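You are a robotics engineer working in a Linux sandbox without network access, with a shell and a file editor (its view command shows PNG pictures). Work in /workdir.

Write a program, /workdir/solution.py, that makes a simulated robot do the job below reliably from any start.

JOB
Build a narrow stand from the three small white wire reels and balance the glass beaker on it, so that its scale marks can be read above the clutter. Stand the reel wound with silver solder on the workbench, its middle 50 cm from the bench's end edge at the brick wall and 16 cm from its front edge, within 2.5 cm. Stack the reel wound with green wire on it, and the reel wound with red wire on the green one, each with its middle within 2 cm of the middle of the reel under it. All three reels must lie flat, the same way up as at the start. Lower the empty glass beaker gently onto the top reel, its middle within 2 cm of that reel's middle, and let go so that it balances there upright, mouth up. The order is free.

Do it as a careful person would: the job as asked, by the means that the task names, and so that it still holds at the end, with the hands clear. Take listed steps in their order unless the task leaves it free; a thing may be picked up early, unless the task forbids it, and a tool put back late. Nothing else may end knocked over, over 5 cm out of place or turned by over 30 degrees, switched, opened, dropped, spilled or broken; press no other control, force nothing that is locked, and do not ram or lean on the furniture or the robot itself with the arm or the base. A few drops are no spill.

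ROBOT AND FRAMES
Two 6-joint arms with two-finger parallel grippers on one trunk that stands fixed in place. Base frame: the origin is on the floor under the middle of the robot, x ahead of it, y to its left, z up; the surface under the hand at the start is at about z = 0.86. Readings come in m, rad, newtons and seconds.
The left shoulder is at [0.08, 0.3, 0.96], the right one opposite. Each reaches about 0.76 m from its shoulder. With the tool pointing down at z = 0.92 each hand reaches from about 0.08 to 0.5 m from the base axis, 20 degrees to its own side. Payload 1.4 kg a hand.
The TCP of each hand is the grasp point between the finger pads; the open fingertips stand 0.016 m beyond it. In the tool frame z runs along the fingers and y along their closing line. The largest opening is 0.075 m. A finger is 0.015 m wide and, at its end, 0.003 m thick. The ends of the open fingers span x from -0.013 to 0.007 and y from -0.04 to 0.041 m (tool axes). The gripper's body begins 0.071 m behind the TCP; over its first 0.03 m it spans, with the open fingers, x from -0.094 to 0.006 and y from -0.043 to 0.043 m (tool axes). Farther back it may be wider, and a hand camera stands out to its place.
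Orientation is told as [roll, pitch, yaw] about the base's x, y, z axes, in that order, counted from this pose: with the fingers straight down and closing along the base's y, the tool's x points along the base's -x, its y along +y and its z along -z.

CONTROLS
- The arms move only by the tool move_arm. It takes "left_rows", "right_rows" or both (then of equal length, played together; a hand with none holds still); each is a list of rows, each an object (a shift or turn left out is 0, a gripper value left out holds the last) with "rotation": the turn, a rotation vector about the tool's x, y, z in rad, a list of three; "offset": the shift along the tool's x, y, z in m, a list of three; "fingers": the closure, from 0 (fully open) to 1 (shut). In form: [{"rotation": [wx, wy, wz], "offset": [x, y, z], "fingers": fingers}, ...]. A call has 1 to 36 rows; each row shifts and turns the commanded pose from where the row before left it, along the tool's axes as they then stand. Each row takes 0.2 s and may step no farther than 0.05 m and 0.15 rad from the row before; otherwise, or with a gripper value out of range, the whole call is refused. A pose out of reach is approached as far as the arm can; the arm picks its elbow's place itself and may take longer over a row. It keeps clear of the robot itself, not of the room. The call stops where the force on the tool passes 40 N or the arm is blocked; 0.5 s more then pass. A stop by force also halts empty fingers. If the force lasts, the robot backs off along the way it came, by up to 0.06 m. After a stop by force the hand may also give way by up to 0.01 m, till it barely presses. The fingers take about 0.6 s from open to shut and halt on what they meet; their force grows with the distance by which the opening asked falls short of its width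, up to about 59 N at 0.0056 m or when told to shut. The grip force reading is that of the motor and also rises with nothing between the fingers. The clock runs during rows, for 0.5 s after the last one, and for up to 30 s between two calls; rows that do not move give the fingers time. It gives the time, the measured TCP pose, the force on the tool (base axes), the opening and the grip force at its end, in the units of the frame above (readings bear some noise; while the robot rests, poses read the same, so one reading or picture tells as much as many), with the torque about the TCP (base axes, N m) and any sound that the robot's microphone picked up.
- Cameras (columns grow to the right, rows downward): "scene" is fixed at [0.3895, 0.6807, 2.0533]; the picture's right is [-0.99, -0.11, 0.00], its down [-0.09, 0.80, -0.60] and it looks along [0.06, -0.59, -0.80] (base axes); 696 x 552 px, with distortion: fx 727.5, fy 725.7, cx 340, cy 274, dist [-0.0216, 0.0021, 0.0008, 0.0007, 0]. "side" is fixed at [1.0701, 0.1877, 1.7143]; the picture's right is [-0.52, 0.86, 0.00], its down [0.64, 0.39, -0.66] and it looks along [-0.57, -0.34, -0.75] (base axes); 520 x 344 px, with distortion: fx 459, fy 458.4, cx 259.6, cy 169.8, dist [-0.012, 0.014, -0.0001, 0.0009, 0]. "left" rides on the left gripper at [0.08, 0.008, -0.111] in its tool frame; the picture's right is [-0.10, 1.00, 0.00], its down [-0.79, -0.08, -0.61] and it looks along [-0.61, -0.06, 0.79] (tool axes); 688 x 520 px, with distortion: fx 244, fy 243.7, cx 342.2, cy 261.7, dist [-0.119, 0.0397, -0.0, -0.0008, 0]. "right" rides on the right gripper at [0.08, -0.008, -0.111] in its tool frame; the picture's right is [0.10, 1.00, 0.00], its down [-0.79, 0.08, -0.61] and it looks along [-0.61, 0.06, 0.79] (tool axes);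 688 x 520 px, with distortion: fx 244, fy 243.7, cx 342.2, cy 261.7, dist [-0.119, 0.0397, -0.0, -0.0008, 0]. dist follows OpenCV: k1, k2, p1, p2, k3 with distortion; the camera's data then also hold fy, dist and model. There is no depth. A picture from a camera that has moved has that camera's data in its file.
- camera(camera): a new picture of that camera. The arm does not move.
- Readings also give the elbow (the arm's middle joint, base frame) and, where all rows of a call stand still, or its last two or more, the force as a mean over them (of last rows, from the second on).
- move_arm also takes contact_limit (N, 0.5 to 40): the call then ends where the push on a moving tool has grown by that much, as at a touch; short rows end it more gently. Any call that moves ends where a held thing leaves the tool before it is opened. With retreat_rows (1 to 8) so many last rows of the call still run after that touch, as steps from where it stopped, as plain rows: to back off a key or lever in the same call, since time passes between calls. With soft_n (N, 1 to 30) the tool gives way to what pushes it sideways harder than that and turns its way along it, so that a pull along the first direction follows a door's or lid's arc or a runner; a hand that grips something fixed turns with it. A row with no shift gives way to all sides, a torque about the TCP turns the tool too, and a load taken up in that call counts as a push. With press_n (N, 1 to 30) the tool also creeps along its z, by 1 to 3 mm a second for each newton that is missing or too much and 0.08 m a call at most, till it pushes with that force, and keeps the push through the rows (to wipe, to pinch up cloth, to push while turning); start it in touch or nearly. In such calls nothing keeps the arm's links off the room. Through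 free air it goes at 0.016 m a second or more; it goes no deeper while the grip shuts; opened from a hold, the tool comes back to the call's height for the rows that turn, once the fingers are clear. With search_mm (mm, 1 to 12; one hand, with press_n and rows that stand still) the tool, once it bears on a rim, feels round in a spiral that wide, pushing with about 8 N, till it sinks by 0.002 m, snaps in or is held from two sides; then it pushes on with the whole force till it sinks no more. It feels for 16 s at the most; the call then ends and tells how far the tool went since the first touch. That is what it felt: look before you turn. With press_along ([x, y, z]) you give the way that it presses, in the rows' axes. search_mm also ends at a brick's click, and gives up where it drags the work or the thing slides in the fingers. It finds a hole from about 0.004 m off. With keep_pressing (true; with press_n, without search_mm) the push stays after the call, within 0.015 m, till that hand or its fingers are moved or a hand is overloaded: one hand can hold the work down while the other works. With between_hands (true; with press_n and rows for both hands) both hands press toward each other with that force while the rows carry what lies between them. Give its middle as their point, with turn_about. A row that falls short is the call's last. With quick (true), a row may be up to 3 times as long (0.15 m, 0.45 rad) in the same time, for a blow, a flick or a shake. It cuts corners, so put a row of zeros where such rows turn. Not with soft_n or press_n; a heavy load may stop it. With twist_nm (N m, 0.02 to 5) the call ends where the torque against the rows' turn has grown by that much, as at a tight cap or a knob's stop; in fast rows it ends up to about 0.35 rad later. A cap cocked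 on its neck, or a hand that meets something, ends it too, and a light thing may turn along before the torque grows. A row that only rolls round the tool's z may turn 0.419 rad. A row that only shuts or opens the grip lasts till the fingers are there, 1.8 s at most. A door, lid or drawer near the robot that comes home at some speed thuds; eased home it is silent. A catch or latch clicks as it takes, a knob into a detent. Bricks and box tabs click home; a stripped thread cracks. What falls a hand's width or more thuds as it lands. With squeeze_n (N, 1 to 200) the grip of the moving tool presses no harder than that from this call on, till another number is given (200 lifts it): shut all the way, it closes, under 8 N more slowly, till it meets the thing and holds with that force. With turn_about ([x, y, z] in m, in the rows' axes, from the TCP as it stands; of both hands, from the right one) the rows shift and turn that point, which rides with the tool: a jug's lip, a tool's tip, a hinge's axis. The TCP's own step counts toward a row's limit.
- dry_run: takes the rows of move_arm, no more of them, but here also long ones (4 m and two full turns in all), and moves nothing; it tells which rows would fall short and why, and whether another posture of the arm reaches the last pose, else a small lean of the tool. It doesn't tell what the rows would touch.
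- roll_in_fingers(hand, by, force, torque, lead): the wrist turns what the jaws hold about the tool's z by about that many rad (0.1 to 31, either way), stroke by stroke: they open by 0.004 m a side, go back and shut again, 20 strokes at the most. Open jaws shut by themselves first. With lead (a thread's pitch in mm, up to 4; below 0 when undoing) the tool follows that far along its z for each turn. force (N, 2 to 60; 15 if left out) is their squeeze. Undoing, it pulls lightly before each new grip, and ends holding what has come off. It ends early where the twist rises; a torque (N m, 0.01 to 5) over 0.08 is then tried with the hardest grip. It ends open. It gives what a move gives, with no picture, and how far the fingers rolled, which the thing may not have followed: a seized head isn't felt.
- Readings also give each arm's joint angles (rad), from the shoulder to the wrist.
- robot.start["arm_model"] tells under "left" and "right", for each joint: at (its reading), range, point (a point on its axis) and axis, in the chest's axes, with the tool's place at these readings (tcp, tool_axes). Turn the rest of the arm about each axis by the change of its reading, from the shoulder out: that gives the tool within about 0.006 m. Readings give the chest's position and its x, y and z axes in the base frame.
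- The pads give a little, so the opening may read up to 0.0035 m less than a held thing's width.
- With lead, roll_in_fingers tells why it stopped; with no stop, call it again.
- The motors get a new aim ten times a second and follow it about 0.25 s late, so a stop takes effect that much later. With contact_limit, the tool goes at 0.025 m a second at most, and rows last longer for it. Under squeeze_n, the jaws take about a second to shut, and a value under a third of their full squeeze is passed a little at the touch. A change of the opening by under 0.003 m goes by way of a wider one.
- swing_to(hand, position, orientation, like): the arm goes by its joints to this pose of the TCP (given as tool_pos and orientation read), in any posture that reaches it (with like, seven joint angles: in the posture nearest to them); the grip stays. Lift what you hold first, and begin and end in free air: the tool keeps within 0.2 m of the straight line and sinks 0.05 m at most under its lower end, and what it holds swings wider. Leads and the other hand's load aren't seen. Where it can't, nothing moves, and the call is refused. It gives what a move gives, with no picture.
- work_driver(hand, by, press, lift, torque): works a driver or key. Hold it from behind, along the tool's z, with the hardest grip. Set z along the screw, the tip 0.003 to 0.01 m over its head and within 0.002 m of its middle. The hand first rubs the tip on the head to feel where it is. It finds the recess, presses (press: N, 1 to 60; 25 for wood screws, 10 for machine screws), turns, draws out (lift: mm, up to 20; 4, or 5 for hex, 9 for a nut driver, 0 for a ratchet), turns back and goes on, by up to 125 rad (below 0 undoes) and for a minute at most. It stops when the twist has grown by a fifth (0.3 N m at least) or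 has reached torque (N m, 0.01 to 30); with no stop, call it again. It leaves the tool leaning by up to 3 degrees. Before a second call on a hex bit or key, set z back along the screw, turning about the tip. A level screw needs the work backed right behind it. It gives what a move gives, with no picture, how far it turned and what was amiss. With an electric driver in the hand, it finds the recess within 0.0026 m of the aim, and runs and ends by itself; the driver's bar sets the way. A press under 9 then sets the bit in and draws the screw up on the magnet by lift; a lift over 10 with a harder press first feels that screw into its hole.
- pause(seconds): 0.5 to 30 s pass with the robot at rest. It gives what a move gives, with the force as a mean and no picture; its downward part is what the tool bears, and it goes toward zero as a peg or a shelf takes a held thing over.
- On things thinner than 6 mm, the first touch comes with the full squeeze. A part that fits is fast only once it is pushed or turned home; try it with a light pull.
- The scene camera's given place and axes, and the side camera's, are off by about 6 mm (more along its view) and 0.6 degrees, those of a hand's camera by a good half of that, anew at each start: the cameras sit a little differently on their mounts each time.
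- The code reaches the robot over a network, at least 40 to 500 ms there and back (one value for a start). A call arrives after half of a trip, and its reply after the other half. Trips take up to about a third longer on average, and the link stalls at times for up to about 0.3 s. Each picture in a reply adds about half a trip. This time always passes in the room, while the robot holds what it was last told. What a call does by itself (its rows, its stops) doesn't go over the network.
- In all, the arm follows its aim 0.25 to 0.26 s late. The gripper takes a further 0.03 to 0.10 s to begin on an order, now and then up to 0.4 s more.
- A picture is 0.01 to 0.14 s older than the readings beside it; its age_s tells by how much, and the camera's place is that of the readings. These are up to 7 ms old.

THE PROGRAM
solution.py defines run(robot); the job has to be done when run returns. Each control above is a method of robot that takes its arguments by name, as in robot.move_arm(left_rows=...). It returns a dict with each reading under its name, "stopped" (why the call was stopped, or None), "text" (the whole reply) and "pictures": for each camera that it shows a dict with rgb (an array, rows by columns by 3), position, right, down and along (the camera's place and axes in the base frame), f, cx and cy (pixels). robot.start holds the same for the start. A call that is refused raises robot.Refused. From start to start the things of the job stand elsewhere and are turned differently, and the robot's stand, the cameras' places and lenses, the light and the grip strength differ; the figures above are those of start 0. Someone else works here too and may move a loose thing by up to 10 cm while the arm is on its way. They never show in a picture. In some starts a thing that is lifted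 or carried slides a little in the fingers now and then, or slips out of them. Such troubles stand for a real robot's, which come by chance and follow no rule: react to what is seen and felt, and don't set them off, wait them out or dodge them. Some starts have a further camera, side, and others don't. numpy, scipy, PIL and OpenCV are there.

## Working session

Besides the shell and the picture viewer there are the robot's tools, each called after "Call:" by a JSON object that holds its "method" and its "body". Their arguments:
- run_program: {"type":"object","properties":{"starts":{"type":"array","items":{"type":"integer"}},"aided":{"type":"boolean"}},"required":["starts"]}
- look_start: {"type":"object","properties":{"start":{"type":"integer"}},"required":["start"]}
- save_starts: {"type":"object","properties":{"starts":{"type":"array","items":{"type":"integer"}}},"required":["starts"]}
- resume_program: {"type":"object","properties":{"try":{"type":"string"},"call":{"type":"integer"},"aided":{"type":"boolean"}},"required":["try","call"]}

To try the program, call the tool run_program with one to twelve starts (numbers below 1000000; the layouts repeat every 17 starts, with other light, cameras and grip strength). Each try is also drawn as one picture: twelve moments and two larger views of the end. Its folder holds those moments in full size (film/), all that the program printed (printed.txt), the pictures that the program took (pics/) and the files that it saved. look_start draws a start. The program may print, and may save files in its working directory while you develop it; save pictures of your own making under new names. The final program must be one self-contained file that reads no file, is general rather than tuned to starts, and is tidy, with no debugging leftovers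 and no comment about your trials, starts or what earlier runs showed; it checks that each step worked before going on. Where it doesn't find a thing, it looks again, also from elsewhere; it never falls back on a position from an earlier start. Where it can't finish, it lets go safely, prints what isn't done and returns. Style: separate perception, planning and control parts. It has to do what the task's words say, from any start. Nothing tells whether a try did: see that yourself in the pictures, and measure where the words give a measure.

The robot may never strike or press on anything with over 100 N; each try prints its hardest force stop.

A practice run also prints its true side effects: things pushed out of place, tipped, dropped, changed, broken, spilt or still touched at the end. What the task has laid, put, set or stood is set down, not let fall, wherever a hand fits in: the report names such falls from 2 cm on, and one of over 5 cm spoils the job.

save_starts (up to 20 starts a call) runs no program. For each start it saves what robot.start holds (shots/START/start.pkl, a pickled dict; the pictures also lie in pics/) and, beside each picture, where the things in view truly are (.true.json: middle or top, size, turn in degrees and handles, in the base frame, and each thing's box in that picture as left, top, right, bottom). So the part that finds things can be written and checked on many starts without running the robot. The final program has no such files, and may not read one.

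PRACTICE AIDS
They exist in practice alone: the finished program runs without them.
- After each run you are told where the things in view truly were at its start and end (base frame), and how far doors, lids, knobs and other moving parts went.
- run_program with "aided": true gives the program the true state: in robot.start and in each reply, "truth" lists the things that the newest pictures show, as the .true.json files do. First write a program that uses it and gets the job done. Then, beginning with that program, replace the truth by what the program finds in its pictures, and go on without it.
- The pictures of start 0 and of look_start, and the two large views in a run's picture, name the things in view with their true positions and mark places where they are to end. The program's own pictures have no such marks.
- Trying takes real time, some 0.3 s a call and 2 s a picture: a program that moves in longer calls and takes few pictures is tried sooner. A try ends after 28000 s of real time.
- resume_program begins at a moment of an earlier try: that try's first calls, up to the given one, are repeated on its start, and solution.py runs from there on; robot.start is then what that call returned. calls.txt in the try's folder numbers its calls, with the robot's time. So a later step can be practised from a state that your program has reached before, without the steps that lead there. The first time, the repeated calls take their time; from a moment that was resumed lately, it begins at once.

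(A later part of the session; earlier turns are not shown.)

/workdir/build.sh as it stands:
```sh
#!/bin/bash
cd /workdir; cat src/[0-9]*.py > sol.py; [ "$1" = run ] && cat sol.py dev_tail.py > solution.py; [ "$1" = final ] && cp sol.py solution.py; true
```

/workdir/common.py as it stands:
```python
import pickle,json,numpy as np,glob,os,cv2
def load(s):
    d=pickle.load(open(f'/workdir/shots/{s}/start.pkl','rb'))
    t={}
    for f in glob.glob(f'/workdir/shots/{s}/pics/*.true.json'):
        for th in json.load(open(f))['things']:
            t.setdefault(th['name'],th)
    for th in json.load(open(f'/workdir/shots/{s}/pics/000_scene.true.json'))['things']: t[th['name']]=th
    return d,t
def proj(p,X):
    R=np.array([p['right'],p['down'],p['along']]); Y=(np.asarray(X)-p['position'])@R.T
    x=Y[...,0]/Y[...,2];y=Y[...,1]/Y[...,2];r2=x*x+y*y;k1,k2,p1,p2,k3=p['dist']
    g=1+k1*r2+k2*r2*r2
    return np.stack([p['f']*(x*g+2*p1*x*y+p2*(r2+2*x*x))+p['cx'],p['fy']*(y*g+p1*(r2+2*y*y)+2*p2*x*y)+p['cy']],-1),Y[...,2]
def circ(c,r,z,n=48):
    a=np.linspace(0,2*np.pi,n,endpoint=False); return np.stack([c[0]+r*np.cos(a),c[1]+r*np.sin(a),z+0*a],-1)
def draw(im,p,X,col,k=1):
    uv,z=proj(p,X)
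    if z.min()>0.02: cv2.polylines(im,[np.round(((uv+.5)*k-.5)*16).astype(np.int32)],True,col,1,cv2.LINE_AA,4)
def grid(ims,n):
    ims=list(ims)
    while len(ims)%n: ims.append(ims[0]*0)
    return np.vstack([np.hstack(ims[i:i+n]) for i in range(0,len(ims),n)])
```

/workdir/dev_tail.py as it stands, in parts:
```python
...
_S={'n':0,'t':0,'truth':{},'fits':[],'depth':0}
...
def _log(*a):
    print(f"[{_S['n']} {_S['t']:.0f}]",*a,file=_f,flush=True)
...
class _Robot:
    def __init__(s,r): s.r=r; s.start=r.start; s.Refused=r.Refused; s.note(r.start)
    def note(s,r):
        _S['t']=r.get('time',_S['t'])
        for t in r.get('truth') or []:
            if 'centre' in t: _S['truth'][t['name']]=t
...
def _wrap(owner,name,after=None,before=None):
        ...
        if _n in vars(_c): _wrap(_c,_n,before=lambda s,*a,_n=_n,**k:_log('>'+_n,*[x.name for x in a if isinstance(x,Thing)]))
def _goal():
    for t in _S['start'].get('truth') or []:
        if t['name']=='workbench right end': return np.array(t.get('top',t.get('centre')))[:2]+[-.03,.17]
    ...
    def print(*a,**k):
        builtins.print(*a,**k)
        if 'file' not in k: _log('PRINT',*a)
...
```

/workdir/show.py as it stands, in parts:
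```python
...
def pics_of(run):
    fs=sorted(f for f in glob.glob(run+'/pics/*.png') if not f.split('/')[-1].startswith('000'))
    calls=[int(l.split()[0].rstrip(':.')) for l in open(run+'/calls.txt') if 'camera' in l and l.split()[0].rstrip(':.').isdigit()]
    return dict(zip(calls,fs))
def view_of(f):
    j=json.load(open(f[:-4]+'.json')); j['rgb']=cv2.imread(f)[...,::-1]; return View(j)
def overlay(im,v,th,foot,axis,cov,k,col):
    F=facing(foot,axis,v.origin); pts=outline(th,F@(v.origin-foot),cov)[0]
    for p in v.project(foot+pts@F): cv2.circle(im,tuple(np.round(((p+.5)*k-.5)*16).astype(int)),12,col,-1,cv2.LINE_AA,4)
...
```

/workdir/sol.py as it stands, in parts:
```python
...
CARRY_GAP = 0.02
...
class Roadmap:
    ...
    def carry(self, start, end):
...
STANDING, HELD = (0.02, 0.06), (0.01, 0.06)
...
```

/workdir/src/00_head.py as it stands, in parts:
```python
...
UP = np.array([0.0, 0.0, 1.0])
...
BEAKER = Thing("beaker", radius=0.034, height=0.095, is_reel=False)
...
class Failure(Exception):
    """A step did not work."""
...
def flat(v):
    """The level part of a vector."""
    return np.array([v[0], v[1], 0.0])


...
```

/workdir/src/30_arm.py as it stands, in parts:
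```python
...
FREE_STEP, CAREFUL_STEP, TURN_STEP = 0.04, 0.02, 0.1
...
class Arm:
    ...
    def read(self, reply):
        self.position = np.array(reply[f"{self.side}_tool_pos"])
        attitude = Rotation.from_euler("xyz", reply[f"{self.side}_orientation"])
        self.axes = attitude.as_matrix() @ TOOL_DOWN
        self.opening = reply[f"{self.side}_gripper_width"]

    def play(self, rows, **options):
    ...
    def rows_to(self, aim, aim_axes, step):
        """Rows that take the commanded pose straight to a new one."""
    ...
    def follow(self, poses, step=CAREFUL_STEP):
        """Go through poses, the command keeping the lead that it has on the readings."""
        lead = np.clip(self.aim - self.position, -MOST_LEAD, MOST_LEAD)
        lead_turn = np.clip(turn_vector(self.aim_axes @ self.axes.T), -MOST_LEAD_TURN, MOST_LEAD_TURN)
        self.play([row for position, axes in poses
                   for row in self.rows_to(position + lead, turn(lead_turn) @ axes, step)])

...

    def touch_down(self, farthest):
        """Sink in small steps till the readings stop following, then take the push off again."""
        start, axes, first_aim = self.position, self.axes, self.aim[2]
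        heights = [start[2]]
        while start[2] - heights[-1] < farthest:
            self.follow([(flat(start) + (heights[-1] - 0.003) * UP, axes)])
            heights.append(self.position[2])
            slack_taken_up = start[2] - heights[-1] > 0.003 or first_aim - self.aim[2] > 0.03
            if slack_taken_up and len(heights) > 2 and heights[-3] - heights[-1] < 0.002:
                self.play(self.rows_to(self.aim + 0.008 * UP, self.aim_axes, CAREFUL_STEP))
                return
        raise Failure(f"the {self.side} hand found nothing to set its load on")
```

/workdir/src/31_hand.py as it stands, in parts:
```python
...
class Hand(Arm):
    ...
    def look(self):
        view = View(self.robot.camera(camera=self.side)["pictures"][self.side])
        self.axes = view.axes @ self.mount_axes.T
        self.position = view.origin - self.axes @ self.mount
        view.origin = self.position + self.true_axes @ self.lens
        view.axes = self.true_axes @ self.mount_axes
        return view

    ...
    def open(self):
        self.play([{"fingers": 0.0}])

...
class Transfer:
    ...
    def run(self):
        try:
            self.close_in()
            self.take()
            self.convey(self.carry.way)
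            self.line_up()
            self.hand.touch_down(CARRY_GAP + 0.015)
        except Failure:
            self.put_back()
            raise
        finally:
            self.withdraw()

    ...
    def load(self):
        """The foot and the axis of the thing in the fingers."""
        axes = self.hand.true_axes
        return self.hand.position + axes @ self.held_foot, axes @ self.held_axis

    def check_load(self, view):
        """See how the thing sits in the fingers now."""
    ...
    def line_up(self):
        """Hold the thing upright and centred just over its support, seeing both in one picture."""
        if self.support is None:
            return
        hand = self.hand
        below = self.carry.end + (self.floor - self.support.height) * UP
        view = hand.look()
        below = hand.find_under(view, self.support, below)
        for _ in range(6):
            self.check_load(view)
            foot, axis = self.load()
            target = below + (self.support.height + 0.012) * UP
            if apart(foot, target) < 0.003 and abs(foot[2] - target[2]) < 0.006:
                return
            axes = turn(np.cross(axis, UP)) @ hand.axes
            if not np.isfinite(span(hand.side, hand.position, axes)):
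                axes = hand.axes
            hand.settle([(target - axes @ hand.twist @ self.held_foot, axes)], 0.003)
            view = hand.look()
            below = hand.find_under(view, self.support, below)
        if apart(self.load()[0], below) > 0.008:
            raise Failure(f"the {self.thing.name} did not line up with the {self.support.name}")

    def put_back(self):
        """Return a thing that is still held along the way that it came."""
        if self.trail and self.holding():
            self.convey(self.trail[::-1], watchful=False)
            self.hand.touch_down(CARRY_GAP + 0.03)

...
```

View /workdir/runs/008_start7/film.png

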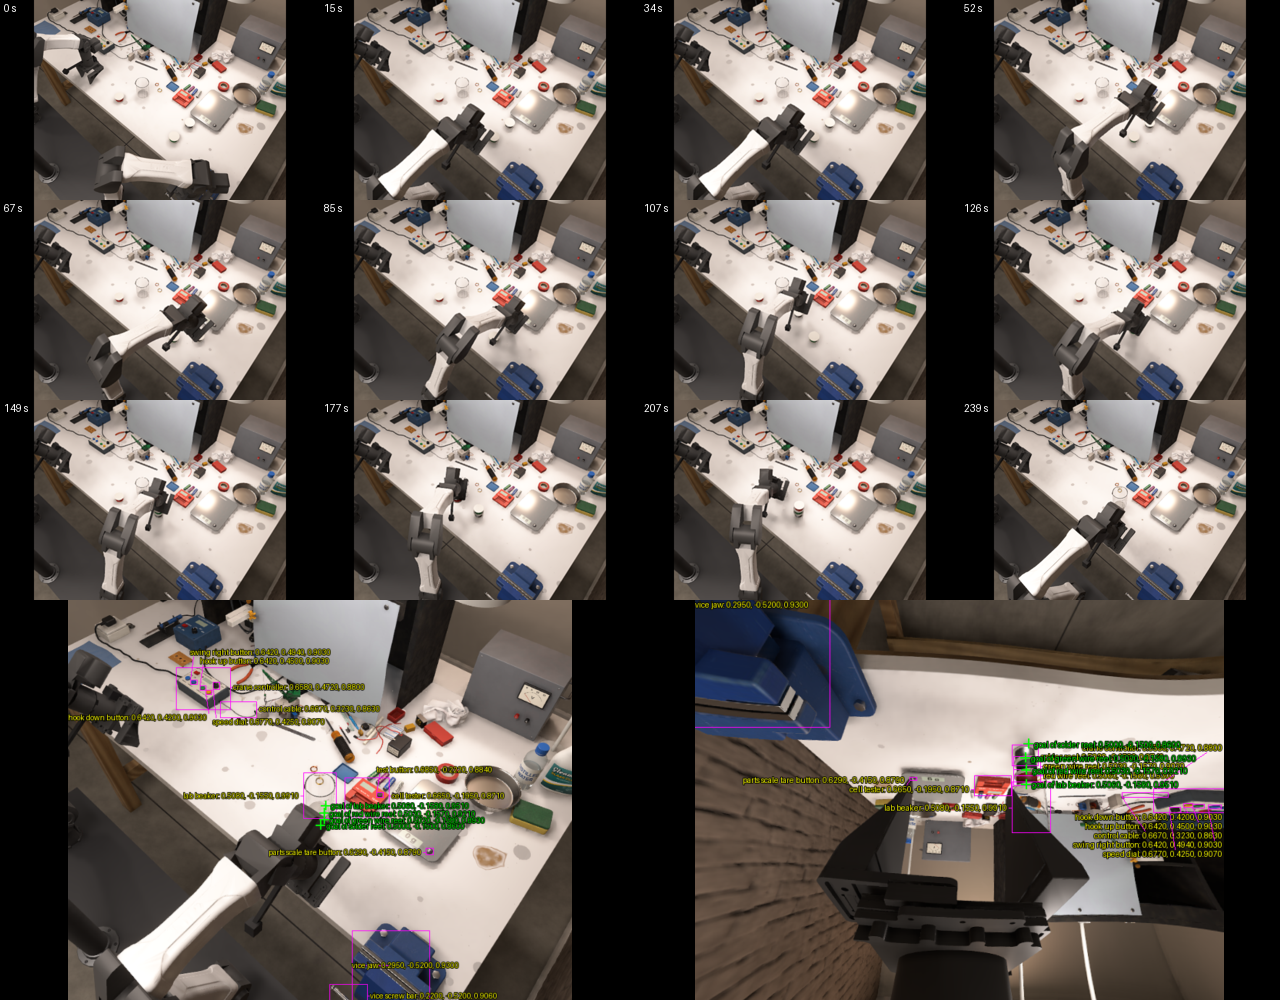

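```bash
cd /workdir && python3 - <<'E'
s=open('src/30_arm.py').read()
a=s.index('    def touch_down')
s=s[:a]+'''    def touch_down(self, gap):
        """Sink in small steps till the readings stop following, then take the push off again.

        Friction also holds the readings back, so a halt short of the expected gap has to last longer.
        """
        start, axes = self.position, self.axes
        sunk, last_aim = 0.0, self.aim[2]
        while sunk < gap + 0.018:
            self.follow([(flat(start) + (self.position[2] - 0.003) * UP, axes)])
            if start[2] - self.position[2] > sunk + 0.0012:
                sunk, last_aim = start[2] - self.position[2], self.aim[2]
            push = last_aim - self.aim[2]
            if push > 0.005 + np.clip(2.5 * (gap - sunk - 0.002), 0, 0.02):
                self.play(self.rows_to(self.aim + (push - 0.001) * UP, self.aim_axes, CAREFUL_STEP))
                return
        raise Failure(f"the {self.side} hand found nothing to set its load on")


'''
open('src/30_arm.py','w').write(s)
s=open('src/31_hand.py').read()
s=s.replace('''            self.line_up()
            self.hand.touch_down(CARRY_GAP + 0.015)
''','''            self.lower_to(self.line_up() if self.support else self.carry.end[2] + self.floor)
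''')
s=s.replace('''        if self.support is None:
            return
''','')
s=s.replace('''abs(foot[2] - target[2]) < 0.006:
                return
''','''abs(foot[2] - target[2]) < 0.006:
                break
''')
s=s.replace('''{self.support.name}")

''','''{self.support.name}")
        return below[2] + self.support.height

    def lower_to(self, height):
        self.hand.touch_down(self.load()[0][2] - height)

''')
s=s.replace("self.hand.touch_down(CARRY_GAP + 0.03)","self.lower_to(self.carry.start[2] + self.floor)")
open('src/31_hand.py','w').write(s)
s=open('dev_tail.py').read()
s=s.replace("def _goal():","""def _after_lower(r,s,h):
    try: s.check_load(s.hand.look())
    except Failure as e: _log('after lower',e)
_wrap(Transfer,'lower_to',_after_lower)
def _goal():""")
open('dev_tail.py','w').write(s)
E
./build.sh run; python3 -c "import solution"
```

```text
(no output)
```

Call:
{"method": "run_program", "body": {"starts": [1,4,6,10,12,15], "aided": true}}

```text
start 1: the program ran to its end; ended at 347 s after 313 calls; force stops 0; side effects: none; picture: runs/009_start1/film.png
truly, at the start (base frame, m): solder reel middle [0.604, -0.218, 0.874], turned -95.0 degrees; workbench right end top [0.58, -0.27, 0.86], turned -90.0 degrees; green wire reel middle [0.53, -0.243, 0.874], turned -84.0 degrees; red wire reel middle [0.526, 0.168, 0.874], turned 162.0 degrees; lab beaker middle [0.498, 0.064, 0.907], turned 76.0 degrees; vice jaw middle [0.345, -0.47, 0.93], slid to 0.0 (shut 0.0, open 0.08); vice screw bar middle [0.27, -0.47, 0.906], turned to 0.0 degrees (shut 0.0, open 200.0); parts scale tare button middle [0.679, -0.365, 0.879], slid to -0.0 (shut 0.0, open 0.002); control cable middle [0.717, 0.373, 0.863]; hook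 down button middle [0.692, 0.47, 0.903], slid to -0.0 (shut 0.0, open 0.003); connector box middle [0.752, 0.291, 0.88], turned -85.0 degrees; cell tester middle [0.715, -0.145, 0.871], turned -90.0 degrees; hook up button middle [0.692, 0.5, 0.903], slid to -0.0 (shut 0.0, open 0.003); test button middle [0.735, -0.172, 0.884], slid to -0.0 (shut 0.0, open 0.003); parts scale middle [0.765, -0.31, 0.869], turned -90.0 degrees; speed dial middle [0.727, 0.475, 0.907], turned to -0.0 degrees (shut -60.0, open 60.0)
truly, at the end (base frame, m): solder reel middle [0.554, -0.097, 0.874], turned -69.0 degrees; workbench right end top [0.58, -0.27, 0.86], turned -90.0 degrees; green wire reel middle [0.558, -0.098, 0.902], turned -69.0 degrees; red wire reel middle [0.564, -0.097, 0.93], turned 137.0 degrees; lab beaker middle [0.567, -0.104, 0.991], turned 71.0 degrees; vice jaw middle [0.345, -0.47, 0.93], slid to 0.0 (shut 0.0, open 0.08); vice screw bar middle [0.27, -0.47, 0.906], turned to 0.0 degrees (shut 0.0, open 200.0); parts scale tare button middle [0.679, -0.365, 0.879], slid to -0.0 (shut 0.0, open 0.002)
truly, parts that move: vice jaw slides from 0 (shut) to 80 (open) mm: 0 at the start, 0 to 0 on the way, 0 at the end; vice screw bar turns from 0 (shut) to 200 (open) degrees: 0 at the start, 0 to 0 on the way, 0 at the end; parts scale tare button slides from 0 (shut) to 2 (open) mm: -0 at the start, -0 to -0 on the way, -0 at the end; hook down button slides from 0 (shut) to 3 (open) mm: -0 at the start, -0 to -0 on the way, -0 at the end; hook up button slides from 0 (shut) to 3 (open) mm: -0 at the start, -0 to -0 on the way, -0 at the end; test button slides from 0 (shut) to 3 (open) mm: -0 at the start, -0 to -0 on the way, -0 at the end; speed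 dial turns from -60 (shut) to 60 (open) degrees: -0 at the start, -0 to -0 on the way, -0 at the end; crane hook turns from -100 (shut) to 100 (open) degrees: -0 at the start, -0 to -0 on the way, -0 at the end
Trying again: the solder reel is no longer where it was.
calls 313 time 347.4 cpu 48

start 4: the program ran to its end; ended at 331 s after 288 calls; force stops 0; side effects: none; picture: runs/009_start4/film.png
truly, at the start (base frame, m): solder reel middle [0.639, -0.291, 0.874], turned 21.0 degrees; workbench right end top [0.63, -0.32, 0.86], turned -90.0 degrees; green wire reel middle [0.539, -0.293, 0.874], turned 129.0 degrees; red wire reel middle [0.541, 0.041, 0.874], turned 88.0 degrees; lab beaker middle [0.714, 0.115, 0.907], turned -60.0 degrees; vice jaw middle [0.395, -0.52, 0.93], slid to 0.0 (shut 0.0, open 0.08); vice screw bar middle [0.32, -0.52, 0.906], turned to 0.0 degrees (shut 0.0, open 200.0); parts scale tare button middle [0.729, -0.415, 0.879], slid to -0.0 (shut 0.0, open 0.002); hook down button middle [0.742, 0.42, 0.903], slid to -0.0 (shut 0.0, open 0.003); control cable middle [0.767, 0.323, 0.863]; hook up button middle [0.742, 0.45, 0.903], slid to -0.0 (shut 0.0, open 0.003); cell tester middle [0.765, -0.195, 0.871], turned -90.0 degrees; test button middle [0.785, -0.222, 0.884], slid to -0.0 (shut 0.0, open 0.003); swing right button middle [0.742, 0.494, 0.903], slid to -0.0 (shut 0.0, open 0.003); crane controller middle [0.758, 0.472, 0.88], turned -90.0 degrees; speed dial middle [0.777, 0.425, 0.907], turned to -0.0 degrees (shut -60.0, open 60.0)
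truly, at the end (base frame, m): solder reel middle [0.604, -0.152, 0.874], turned 5.0 degrees; workbench right end top [0.63, -0.32, 0.86], turned -90.0 degrees; green wire reel middle [0.61, -0.161, 0.902], turned 136.0 degrees; red wire reel middle [0.617, -0.161, 0.93], turned 67.0 degrees; lab beaker middle [0.623, -0.156, 0.991], turned -89.0 degrees; vice screw bar middle [0.32, -0.52, 0.906], turned to 0.0 degrees (shut 0.0, open 200.0); vice jaw middle [0.395, -0.52, 0.93], slid to 0.0 (shut 0.0, open 0.08)
truly, parts that move: vice jaw slides from 0 (shut) to 80 (open) mm: 0 at the start, 0 to 0 on the way, 0 at the end; vice screw bar turns from 0 (shut) to 200 (open) degrees: 0 at the start, 0 to 0 on the way, 0 at the end; parts scale tare button slides from 0 (shut) to 2 (open) mm: -0 at the start, -0 to -0 on the way, -0 at the end; hook down button slides from 0 (shut) to 3 (open) mm: -0 at the start, -0 to -0 on the way, -0 at the end; hook up button slides from 0 (shut) to 3 (open) mm: -0 at the start, -0 to -0 on the way, -0 at the end; test button slides from 0 (shut) to 3 (open) mm: -0 at the start, -0 to -0 on the way, -0 at the end; swing right button slides from 0 (shut) to 3 (open) mm: -0 at the start, -0 to -0 on the way, -0 at the end; speed dial turns from -60 (shut) to 60 (open) degrees: -0 at the start, -0 to -0 on the way, -0 at the end
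Trying again: the solder reel is no longer where it was.
Trying again: the green reel is no longer where it was.
calls 288 time 331.1 cpu 45

start 6: the program ran to its end; ended at 217 s after 151 calls; force stops 0; side effects: none; picture: runs/009_start6/film.png
truly, at the start (base frame, m): solder reel middle [0.638, -0.201, 0.874], turned -11.0 degrees; workbench right end top [0.63, -0.22, 0.86], turned -90.0 degrees; green wire reel middle [0.548, -0.217, 0.874], turned -44.0 degrees; red wire reel middle [0.548, 0.112, 0.874], turned -172.0 degrees; lab beaker middle [0.598, 0.256, 0.907], turned -145.0 degrees; vice jaw middle [0.395, -0.42, 0.93], slid to 0.0 (shut 0.0, open 0.08); vice screw bar middle [0.32, -0.42, 0.906], turned to 0.0 degrees (shut 0.0, open 200.0); parts scale tare button middle [0.729, -0.315, 0.879], slid to -0.0 (shut 0.0, open 0.002); control cable middle [0.767, 0.423, 0.863]; cell tester middle [0.765, -0.095, 0.871], turned -90.0 degrees; connector box middle [0.802, 0.341, 0.88], turned -85.0 degrees; hook down button middle [0.742, 0.52, 0.903], slid to -0.0 (shut 0.0, open 0.003); test button middle [0.785, -0.122, 0.884], slid to -0.0 (shut 0.0, open 0.003); copper wire coil middle [0.753, 0.082, 0.862], turned 90.0 degrees; brass wire coil middle [0.73, 0.044, 0.862], turned 130.0 degrees; hook up button middle [0.742, 0.55, 0.903], slid to -0.0 (shut 0.0, open 0.003)
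truly, at the end (base frame, m): solder reel middle [0.605, -0.063, 0.874], turned 27.0 degrees; workbench right end top [0.63, -0.22, 0.86], turned -90.0 degrees; green wire reel middle [0.606, -0.062, 0.902], turned -29.0 degrees; red wire reel middle [0.548, 0.112, 0.874], turned -172.0 degrees; lab beaker middle [0.598, 0.256, 0.907], turned -145.0 degrees; vice screw bar middle [0.32, -0.42, 0.906], turned to 0.0 degrees (shut 0.0, open 200.0); vice jaw middle [0.395, -0.42, 0.93], slid to 0.0 (shut 0.0, open 0.08)
truly, parts that move: vice jaw slides from 0 (shut) to 80 (open) mm: 0 at the start, 0 to 0 on the way, 0 at the end; vice screw bar turns from 0 (shut) to 200 (open) degrees: 0 at the start, 0 to 0 on the way, 0 at the end; parts scale tare button slides from 0 (shut) to 2 (open) mm: -0 at the start, -0 to -0 on the way, -0 at the end; hook down button slides from 0 (shut) to 3 (open) mm: -0 at the start, -0 to -0 on the way, -0 at the end; test button slides from 0 (shut) to 3 (open) mm: -0 at the start, -0 to -0 on the way, -0 at the end; hook up button slides from 0 (shut) to 3 (open) mm: -0 at the start, -0 to -0 on the way, -0 at the end; hoist line slides from -44 (shut) to 69 (open) mm: 0 at the start, 0 to 0 on the way, 0 at the end; crane boom turns from 0 (shut) to 360 (open) degrees: -0 at the start, -0 to -0 on the way, -0 at the end
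Trying again: the red reel is not where it was.
Trying again: the red reel is not where it was.
Trying again: the red reel is not where it was.
Trying again: the red reel is not where it was.
Not done: no hand can bring the red reel to its place.
calls 151 time 217.4 cpu 44

start 10: the program ran to its end; ended at 368 s after 311 calls; force stops 0; side effects: none; picture: runs/009_start10/film.png
truly, at the start (base frame, m): solder reel middle [0.658, -0.273, 0.874], turned 78.0 degrees; workbench right end top [0.63, -0.27, 0.86], turned -90.0 degrees; green wire reel middle [0.533, -0.279, 0.874], turned 48.0 degrees; red wire reel middle [0.553, 0.117, 0.874], turned -177.0 degrees; lab beaker middle [0.685, 0.141, 0.907], turned -44.0 degrees; vice jaw middle [0.395, -0.47, 0.93], slid to 0.0 (shut 0.0, open 0.08); vice screw bar middle [0.32, -0.47, 0.906], turned to 0.0 degrees (shut 0.0, open 200.0); parts scale tare button middle [0.729, -0.365, 0.879], slid to -0.0 (shut 0.0, open 0.002); control cable middle [0.767, 0.373, 0.863]; hook down button middle [0.742, 0.47, 0.903], slid to -0.0 (shut 0.0, open 0.003); hook up button middle [0.742, 0.5, 0.903], slid to -0.0 (shut 0.0, open 0.003); cell tester middle [0.765, -0.145, 0.871], turned -90.0 degrees; connector box middle [0.802, 0.291, 0.88], turned -85.0 degrees; test button middle [0.785, -0.172, 0.884], slid to -0.0 (shut 0.0, open 0.003); parts scale middle [0.815, -0.31, 0.869], turned -90.0 degrees; speed dial middle [0.777, 0.475, 0.907], turned to -0.0 degrees (shut -60.0, open 60.0)
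truly, at the end (base frame, m): solder reel middle [0.608, -0.104, 0.874], turned 125.0 degrees; workbench right end top [0.63, -0.27, 0.86], turned -90.0 degrees; green wire reel middle [0.608, -0.103, 0.902], turned 65.0 degrees; red wire reel middle [0.616, -0.096, 0.93], turned 159.0 degrees; lab beaker middle [0.621, -0.092, 0.991], turned -82.0 degrees; vice screw bar middle [0.32, -0.47, 0.906], turned to 0.0 degrees (shut 0.0, open 200.0); vice jaw middle [0.395, -0.47, 0.93], slid to 0.0 (shut 0.0, open 0.08)
truly, parts that move: vice jaw slides from 0 (shut) to 80 (open) mm: 0 at the start, 0 to 0 on the way, 0 at the end; vice screw bar turns from 0 (shut) to 200 (open) degrees: 0 at the start, 0 to 0 on the way, 0 at the end; parts scale tare button slides from 0 (shut) to 2 (open) mm: -0 at the start, -0 to -0 on the way, -0 at the end; hook down button slides from 0 (shut) to 3 (open) mm: -0 at the start, -0 to -0 on the way, -0 at the end; hook up button slides from 0 (shut) to 3 (open) mm: -0 at the start, -0 to -0 on the way, -0 at the end; test button slides from 0 (shut) to 3 (open) mm: -0 at the start, -0 to -0 on the way, -0 at the end; speed dial turns from -60 (shut) to 60 (open) degrees: -0 at the start, -0 to -0 on the way, -0 at the end; hoist line slides from -44 (shut) to 69 (open) mm: 0 at the start, 0 to 0 on the way, 0 at the end
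calls 311 time 367.9 cpu 40

start 12: the program did not end by itself; ended at 26805 s after 22070 calls; force stops 0; side effects: solder reel is still touched; picture: runs/009_start12/film.png
truly, at the start (base frame, m): solder reel middle [0.56, -0.24, 0.874], turned -90.0 degrees; workbench right end top [0.53, -0.27, 0.86], turned -90.0 degrees; green wire reel middle [0.47, -0.268, 0.874], turned 139.0 degrees; red wire reel middle [0.472, 0.059, 0.874], turned -96.0 degrees; lab beaker middle [0.461, 0.165, 0.907], turned -95.0 degrees; vice jaw middle [0.295, -0.47, 0.93], slid to 0.0 (shut 0.0, open 0.08); parts scale tare button middle [0.629, -0.365, 0.879], slid to -0.0 (shut 0.0, open 0.002); vice screw bar middle [0.22, -0.47, 0.906], turned to 0.0 degrees (shut 0.0, open 200.0); control cable middle [0.667, 0.373, 0.863]; hook down button middle [0.642, 0.47, 0.903], slid to -0.0 (shut 0.0, open 0.003); connector box middle [0.702, 0.291, 0.88], turned -85.0 degrees; cell tester middle [0.665, -0.145, 0.871], turned -90.0 degrees; test button middle [0.685, -0.172, 0.884], slid to -0.0 (shut 0.0, open 0.003); hook up button middle [0.642, 0.5, 0.903], slid to -0.0 (shut 0.0, open 0.003); parts scale middle [0.715, -0.31, 0.869], turned -90.0 degrees; solder coil middle [0.723, 0.295, 0.917], turned -118.0 degrees
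truly, at the end (base frame, m): solder reel middle [0.541, -0.108, 0.874], turned -65.0 degrees; workbench right end top [0.53, -0.27, 0.86], turned -90.0 degrees; green wire reel middle [0.47, -0.268, 0.874], turned 139.0 degrees; red wire reel middle [0.472, 0.059, 0.874], turned -96.0 degrees; lab beaker middle [0.461, 0.165, 0.907], turned -95.0 degrees; cell tester middle [0.665, -0.145, 0.871], turned -90.0 degrees; brass wire coil middle [0.63, -0.006, 0.862], turned 130.0 degrees; test button middle [0.685, -0.172, 0.884], slid to -0.0 (shut 0.0, open 0.003); blue load tray middle [0.696, -0.046, 0.864], turned -90.0 degrees; copper wire coil middle [0.653, 0.032, 0.862], turned 90.0 degrees; AA cell middle [0.746, -0.112, 0.867], turned -6.0 degrees; AA cell middle [0.75, -0.138, 0.867], turned -1.0 degrees; AA cell middle [0.746, -0.164, 0.867], turned 4.0 degrees; AA cell middle [0.75, -0.19, 0.867], turned 9.0 degrees; big flat screwdriver middle [0.78, 0.052, 0.875], turned 63.0 degrees; parts scale middle [0.715, -0.31, 0.869], turned -90.0 degrees
truly, parts that move: vice jaw slides from 0 (shut) to 80 (open) mm: 0 at the start, 0 to 0 on the way, 0 at the end; parts scale tare button slides from 0 (shut) to 2 (open) mm: -0 at the start, -0 to -0 on the way, -0 at the end; vice screw bar turns from 0 (shut) to 200 (open) degrees: 0 at the start, 0 to 0 on the way, 0 at the end; hook down button slides from 0 (shut) to 3 (open) mm: -0 at the start, -0 to -0 on the way, -0 at the end; test button slides from 0 (shut) to 3 (open) mm: -0 at the start, -0 to -0 on the way, -0 at the end; hook up button slides from 0 (shut) to 3 (open) mm: -0 at the start, -0 to -0 on the way, -0 at the end; hoist line slides from -44 (shut) to 69 (open) mm: 0 at the start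, 0 to 0 on the way, 0 at the end; crane hook turns from -100 (shut) to 100 (open) degrees: -0 at the start, -0 to -0 on the way, -0 at the end

start 15: the program ran to its end; ended at 337 s after 254 calls; force stops 0; side effects: none; picture: runs/009_start15/film.png
truly, at the start (base frame, m): solder reel middle [0.635, -0.192, 0.874], turned -44.0 degrees; workbench right end top [0.63, -0.22, 0.86], turned -90.0 degrees; green wire reel middle [0.549, -0.172, 0.874], turned -57.0 degrees; red wire reel middle [0.571, 0.172, 0.874], turned 127.0 degrees; lab beaker middle [0.715, 0.225, 0.907], turned -147.0 degrees; vice jaw middle [0.395, -0.42, 0.93], slid to 0.0 (shut 0.0, open 0.08); vice screw bar middle [0.32, -0.42, 0.906], turned to 0.0 degrees (shut 0.0, open 200.0); parts scale tare button middle [0.729, -0.315, 0.879], slid to -0.0 (shut 0.0, open 0.002); control cable middle [0.767, 0.423, 0.863]; cell tester middle [0.765, -0.095, 0.871], turned -90.0 degrees; test button middle [0.785, -0.122, 0.884], slid to -0.0 (shut 0.0, open 0.003); connector box middle [0.802, 0.341, 0.88], turned -85.0 degrees; hook down button middle [0.742, 0.52, 0.903], slid to -0.0 (shut 0.0, open 0.003); copper wire coil middle [0.753, 0.082, 0.862], turned 90.0 degrees; brass wire coil middle [0.73, 0.044, 0.862], turned 130.0 degrees; parts scale middle [0.815, -0.26, 0.869], turned -90.0 degrees
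truly, at the end (base frame, m): solder reel middle [0.607, -0.052, 0.874], turned -30.0 degrees; workbench right end top [0.63, -0.22, 0.86], turned -90.0 degrees; green wire reel middle [0.609, -0.049, 0.902], turned -55.0 degrees; red wire reel middle [0.609, -0.05, 0.93], turned 101.0 degrees; lab beaker middle [0.608, -0.045, 0.991], turned -172.0 degrees; vice screw bar middle [0.32, -0.42, 0.906], turned to 0.0 degrees (shut 0.0, open 200.0); vice jaw middle [0.395, -0.42, 0.93], slid to 0.0 (shut 0.0, open 0.08)
truly, parts that move: vice jaw slides from 0 (shut) to 80 (open) mm: 0 at the start, 0 to 0 on the way, 0 at the end; vice screw bar turns from 0 (shut) to 200 (open) degrees: 0 at the start, 0 to 0 on the way, 0 at the end; parts scale tare button slides from 0 (shut) to 2 (open) mm: -0 at the start, -0 to -0 on the way, -0 at the end; test button slides from 0 (shut) to 3 (open) mm: -0 at the start, -0 to -0 on the way, -0 at the end; hook down button slides from 0 (shut) to 3 (open) mm: -0 at the start, -0 to -0 on the way, -0 at the end; hoist line slides from -44 (shut) to 69 (open) mm: 0 at the start, 0 to 0 on the way, 0 at the end; crane boom turns from 0 (shut) to 360 (open) degrees: -0 at the start, -0 to -0 on the way, -0 at the end; winch drum turns from -587 (shut) to 928 (open) degrees: 0 at the start, 0 to 0 on the way, 0 at the end
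Trying again: the green reel is no longer where it was.
calls 254 time 337.4 cpu 40
```

```bash
cd /workdir && cat > lg.sh <<'E'
#!/bin/bash
# lg.sh run first last [extra grep -v]
grep -v "twist" runs/$1/log.txt | awk -v a=$2 -v b=$3 '{n=substr($1,2)+0} n>=a && n<=b' | sed -e 's/, /,/g' -e 's/\.0\([],]\)/\1/g' | cut -c1-150
E
chmod +x lg.sh; n=$(grep -m1 touch_down runs/009_start12/log.txt | cut -d' ' -f1 | tr -d '['); ./lg.sh 009_start12 $((n-12)) $((n+24)); tail -2 runs/009_start12/log.txt
```

```text
[32 59]   mv r 2 [568.3,-237,878.6] lead [-1.3,0.6,-6.4] [-0.5,0.4,0.2] F [-0.6,-0.5,2.2] w 74.9
[33 60]   mv r 1 [565.7,-237.2,875.2] lead [-1.3,0.8,-7] [-0.6,0.4,0] F [0.7,-1.2,2.3] w 74.9
[34 60]    fit sol m0.90 d [0.1,0.4,-0.1] ax [-0,-0.1] err [5.9,3.5,-6.5] z 0.0 tilt 0 
[34 60] >take
[35 63]   mv r 1 [565.3,-237.2,873.2] lead [-0.9,0.8,-5] [-0.6,0.4,0] F [-1.9,-0.6,1.6] w 51.4
[36 63]    fit sol m0.87 d [1,-0.6,2] ax [0,0] err [6,3,-6.4] z 0.0 tilt 0 
[36 63] >convey
[37 65]   mv r 2 [566,-240.5,885.6] lead [5,-1.2,2.6] [-0.1,-0.8,-0.3] F [-4.6,-0.7,-1.8] w 51.4
[38 67]   mv r 1 [572,-242.5,892.3] lead [5.2,-1,3.7] [0.1,-1.2,-0.2] F [-2,-0.2,-1.7] w 51.4
[39 67]    fit sol m0.38 d [2.1,6.5,-0.6] ax [3.6,-6.1] err [8.8,6.6,11.9] z 0.0 tilt 0 
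[40 69]   mv r 5 [550.4,-192.3,893.3] lead [5.3,2.5,4.3] [0.3,-0.8,0.1] F [-8.4,-3.2,-2.8] w 51.4
[41 69]    fit sol m0.51 d [-4.6,-0.5,3.5] ax [2.4,-9.6] err [3.4,9,16.1] z 1.0 tilt 1 
[42 73]   mv r 8 [522.7,-106.2,893.7] lead [-3.9,1.6,0.2] [0.2,0.4,0.3] F [5.9,1.6,1.8] w 51.4
[43 74]   mv r 1 [517.6,-106,893.5] lead [-7.6,0.6,-2.7] [-0.1,1.2,0.4] F [4.7,1.5,1.4] w 51.4
[44 74]    fit sol m0.38 d [-2.1,-0.2,1.9] ax [3.6,-12.1] err [-0.7,8.6,18.3] z 0.0 tilt 1 
[44 74] >touch_down
[45 76]   mv r 1 [517.8,-105.8,893] lead [-7.8,0.4,-5.2] [-0.1,1.3,0.4] F [5.8,1.2,2.5] w 51.4
[46 77]   mv r 1 [518.3,-105.4,892.9] lead [-8.2,-0,-8.1] [-0.3,1.6,0.4] F [7.1,1.7,3.9] w 51.4
[47 78]   mv r 1 [518.4,-105.4,892.7] lead [-8.7,-0.5,-10.9] [-0.7,2,0.2] F [1.4,0.5,2.6] w 51.4
[48 79]   mv r 1 [518.3,-105.4,892.6] lead [-9.1,-0.9,-13.8] [-1,2.4,0.4] F [1.1,0.3,3.8] w 51.4
[49 80]   mv r 1 [518.3,-105.4,892.4] lead [-9.5,-1.4,-16.6] [-1.4,2.9,0.5] F [-0.1,-1.2,3.9] w 51.4
[50 82]   mv r 1 [518.2,-105.3,892.2] lead [-9.8,-1.9,-19.4] [-1.7,3.2,0.6] F [-1.6,-2.2,4.9] w 51.4
[51 83]   mv r 1 [518.3,-105.2,892.2] lead [-10.2,-2.6,-22.4] [-1.9,3.5,0.7] F [-3.8,-2.2,4.5] w 51.4
[52 84]   mv r 1 [519.4,-104.6,892.1] lead [-11.7,-3.8,-25.3] [-2,3.7,0.4] F [-4.9,-2.1,5.2] w 51.4
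[53 85]   mv r 1 [519.4,-104.6,892] lead [-13.3,-5.1,-28.2] [-2,3.9,0.1] F [0.6,-1,6.8] w 51.4
[54 87]   mv r 1 [521.2,-103.8,891.6] lead [-16.6,-7.1,-30.8] [-2.7,4.9,-0.2] F [1.5,-1,7.8] w 51.4
[55 88]   mv r 1 [521.1,-103.9,891.5] lead [-19.8,-9.1,-33.7] [-3.3,5.8,-0.2] F [0.2,0.3,8.4] w 51.4
[56 89]   mv r 1 [520.9,-103.7,891.5] lead [-22.8,-11.2,-36.7] [-4,6.4,-0.1] F [-0.9,-1.1,7.1] w 51.4
[57 90]   mv r 1 [520.9,-103.8,891.2] lead [-23,-13.3,-39.4] [-4.6,6.4,-0.1] F [-0.3,-1.3,8.8] w 51.4
[58 92]   mv r 1 [521,-103.7,891.1] lead [-23.1,-15.4,-42.3] [-5,6.7,0] F [-2.7,-2.5,9.7] w 51.4
[59 93]   mv r 1 [521.7,-104.8,890.9] lead [-23.8,-16.5,-45.1] [-5.5,6.8,0.2] F [-0.1,0.4,10.6] w 51.4
[60 94]   mv r 1 [523.3,-105.5,891] lead [-25.4,-16.8,-48.2] [-5.6,7.2,0.2] F [-3,-0.2,11.2] w 51.4
[61 95]   mv r 1 [524.2,-104.2,890.7] lead [-26.3,-18.5,-50.9] [-5.8,7.6,0.1] F [-1.8,-0.1,12.5] w 51.4
[62 96]   mv r 1 [526.1,-104,890.6] lead [-28.2,-20.3,-53.8] [-6,8.1,0] F [-2.8,-1.3,12.5] w 51.4
[63 98]   mv r 1 [528.1,-103.4,890.1] lead [-30.2,-22.5,-56.3] [-6.3,8.8,-0.3] F [-1.8,-0.4,12.7] w 51.4
[64 99]   mv r 1 [528.4,-103.3,890] lead [-30.5,-22.6,-57.9] [-6.3,9,-0.6] F [-2.6,0.7,12.7] w 51.4
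[65 100]   mv r 1 [528.5,-103.3,890] lead [-30.6,-22.6,-58] [-6.3,8.9,-0.8] F [-2.2,-0.3,13.9] w 51.4
[66 101]   mv r 1 [528.8,-103.3,890] lead [-30.9,-22.6,-58] [-6.4,9.1,-0.9] F [-3.1,-0.1,13.7] w 51.4
[67 102]   mv r 1 [528.9,-103.3,890] lead [-31,-22.6,-58] [-6.4,9.1,-1] F [-2.1,0.3,12.9] w 51.4
[68 104]   mv r 1 [529.1,-103.2,890] lead [-31.2,-22.7,-58] [-6.4,9.1,-1.2] F [-2.1,-0.6,12.7] w 51.4
[22069 26804]   mv r 1 [544.5, -105.9, 883.3] lead [-46.6, -14.0, -58.0] [-3.8, 12.2, 0.2] F [2.2, 1.8, 9.4] w 51.4
[22070 26805]   mv r 1 [544.3, -105.4, 883.3] lead [-46.4, -14.5, -58.0] [-3.8, 12.2, 0.2] F [0.6, -0.3, 9.2] w 51.4
```

```bash
cd /workdir && grep -E "fit red|PLAN red|lens|PRINT" runs/009_start6/log.txt | sed 's/, /,/g' | cut -c1-130 | head -24
```

```text
[8 11]    lens [0.3,2.0,-1.5]
[11 15]    lens None
[13 17]    lens None
[15 19]    lens [-4.4,-1.4,8.1]
[22 35]    fit red m0.79 d [-3.4,3.9,8.6] ax [-1.4,1.2] err [10.8,-16.8,8.6] z 0.0 tilt 0 
[22 35]    fit red m0.78 d [15.0,-17.2,-15.6] ax [-1.7,0.9] err [11.2,-16.8,8.4] z 0.0 tilt 0 
[22 35]    fit red m0.09 d [-3.0,6.4,2.8] ax [-0.0,2.5] err [-120.8,-56.3,26.8] z 0.0 tilt 0 
[118 146] PLAN red reel right 46.0 [0.0,0.0] [554.6,98.8,860.0] [607.3,-48.7,916.0] 1.59
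[121 151]    fit red m0.85 d [0.8,1.5,-1.0] ax [-0.5,0.4] err [3.4,17.3,11.0] z 0.0 tilt 0 
[121 151]    fit red m0.85 d [18.8,4.4,-12.9] ax [-0.5,0.4] err [3.3,17.3,11.1] z 0.0 tilt 0 
[121 151]    fit red m0.85 d [0.6,19.3,-12.7] ax [-0.3,0.3] err [3.1,17.1,11.3] z 0.0 tilt 0 
[121 151] PRINT Trying again: the red reel is not where it was.
[126 160]    fit red m0.78 d [-13.3,8.1,15.6] ax [0.5,-0.2] err [6.7,-14.2,3.6] z 0.0 tilt 0 
[126 160]    fit red m0.75 d [18.0,-18.1,-18.2] ax [0.1,0.1] err [5.0,-13.3,5.8] z 0.0 tilt 0 
[126 160]    fit red m0.50 d [10.9,5.9,-0.6] ax [-1.3,2.7] err [-11.1,-7.4,23.4] z 0.0 tilt 0 
[126 160] PLAN red reel right 46.0 [0.0,0.0] [556.1,97.4,860.0] [607.3,-48.7,916.0] 1.61
[129 168]    fit red m0.85 d [-0.1,-0.9,-0.7] ax [0.2,0.1] err [0.9,19.5,11.3] z 0.0 tilt 0 
[129 168]    fit red m0.40 d [-10.1,0.0,4.6] ax [0.4,4.3] err [-12.0,-0.6,28.6] z 0.0 tilt 0 
[129 168]    fit red m0.34 d [8.6,3.1,-1.8] ax [4.5,-4.6] err [-11.3,14.5,22.2] z 0.0 tilt 0 
[129 168] PRINT Trying again: the red reel is not where it was.
[134 177]    fit red m0.74 d [-14.8,7.4,16.0] ax [-0.1,0.7] err [8.1,-14.9,4.0] z 0.0 tilt 0 
[134 177]    fit red m0.48 d [-7.0,-4.3,1.3] ax [4.3,-3.9] err [-17.1,0.4,25.3] z 0.0 tilt 0 
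[134 177]    fit red m0.73 d [26.0,-1.1,-18.5] ax [-0.4,1.0] err [6.8,-14.3,5.5] z 0.0 tilt 0 
[134 177] PLAN red reel right 46.0 [0.0,0.0] [555.7,99.1,860.0] [607.3,-48.7,916.0] 1.63
```

```bash
cd /workdir && python3 - <<'E'
s=open('dev_tail.py').read()
s=s.replace("    def note(s,r):\n","    def note(s,r):\n        if _S['n']>900 or _time.time()-_S.setdefault('t0',_time.time())>2400: raise RuntimeError('dev cap')\n")
open('dev_tail.py','w').write(s)
E
head -400 runs/009_start12/log.txt > /tmp/x && mv /tmp/x runs/009_start12/log.txt
export OMP_NUM_THREADS=1 OPENBLAS_NUM_THREADS=1; cat > /tmp/b.py <<'E'
import sys; sys.path.insert(0,'/workdir')
from show import *
ims=[]
for run in ['008_start7','009_start1','009_start4','009_start10','009_start15']:
    run='runs/'+run; P=pics_of(run); fits=pickle.load(open(run+'/fits.pkl','rb'))
    H=[f for f in fits if f[4]=='beaker' and f[7]==HELD]
    print(run,[(f[0],round(f[11],2),int((f[12][0][2]-.86)*1000),int((f[9]-f[12][0])[2]*1000)) for f in H])
    print('  reels',[(f[0],round(f[11],2)) for f in fits if f[4]!='beaker' and (f[7]==HELD or f[8]) and (f[11]<.75 or np.linalg.norm(f[9]-f[5])>.004 and not f[8])])
    if run[-2:]=='t7': continue
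    for f in (min(H,key=lambda f:f[11]),H[-2]):
        v=view_of(P[f[0]]); v.origin,v.axes=f[2],f[3]; k=2
        im=cv2.resize(cv2.imread(P[f[0]]),None,fx=k,fy=k,interpolation=cv2.INTER_CUBIC)
        overlay(im,v,BEAKER,f[9],f[10],False,k,(255,0,255))
        ims.append(im[170:670,480:880][::-1,::-1])
cv2.imwrite('pics/show.png',grid(ims,4))
E
python3 /tmp/b.py | sed 's/, /,/g'
```

```text
runs/008_start7 [(170,0.75,0,10),(173,0.57,16,11),(175,0.53,18,11),(177,0.53,101,8),(179,0.56,110,11),(181,0.65,103,11),(182,0.64,103,11),(184,0.63,93,11)]
  reels []
runs/009_start1 [(144,0.62,0,0),(147,0.58,23,1),(150,0.54,20,1),(152,0.53,24,0),(155,0.55,21,1),(172,0.62,0,1),(274,0.64,0,2),(278,0.65,17,0),(281,0.58,23,1),(284,0.6,18,1),(286,0.53,22,2),(288,0.52,97,0),(291,0.54,103,0),(293,0.55,104,5),(294,0.58,104,4),(296,0.58,95,6),(299,0.6,92,7),(309,0.56,82,6)]
  reels [(294,0.52)]
runs/009_start4 [(193,0.54,0,-10),(197,0.57,15,-6),(199,0.62,21,-7),(201,0.45,20,-7),(219,0.48,0,-10),(246,0.63,0,12),(249,0.61,17,12),(252,0.57,22,13),(254,0.52,103,13),(256,0.54,101,12),(258,0.52,101,11),(259,0.51,101,12),(262,0.56,93,10),(264,0.55,95,11),(266,0.55,91,10),(270,0.6,88,17),(273,0.55,96,10),(284,0.6,82,10)]
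  reels [(158,0.3),(259,0.16)]
runs/009_start10 [(234,0.56,0,2),(237,0.55,11,-1),(240,0.58,19,-1),(242,0.53,21,-2),(259,0.6,0,0),(279,0.65,0,3),(282,0.66,12,4),(284,0.64,18,3),(286,0.58,105,3),(288,0.5,102,2),(291,0.62,108,1),(292,0.63,108,1),(294,0.58,92,1),(299,0.57,91,2),(307,0.62,82,-2)]
  reels [(193,0.77),(199,0.72),(209,0.75),(292,0.49)]
runs/009_start15 [(219,0.6,0,-3),(222,0.61,11,-3),(225,0.6,20,-3),(227,0.56,20,-3),(229,0.6,100,-3),(232,0.54,102,-5),(234,0.58,103,-5),(235,0.59,103,-5),(237,0.55,94,-2),(239,0.55,95,-2),(241,0.56,95,-2),(250,0.56,82,-2)]
  reels [(235,0.45)]
```

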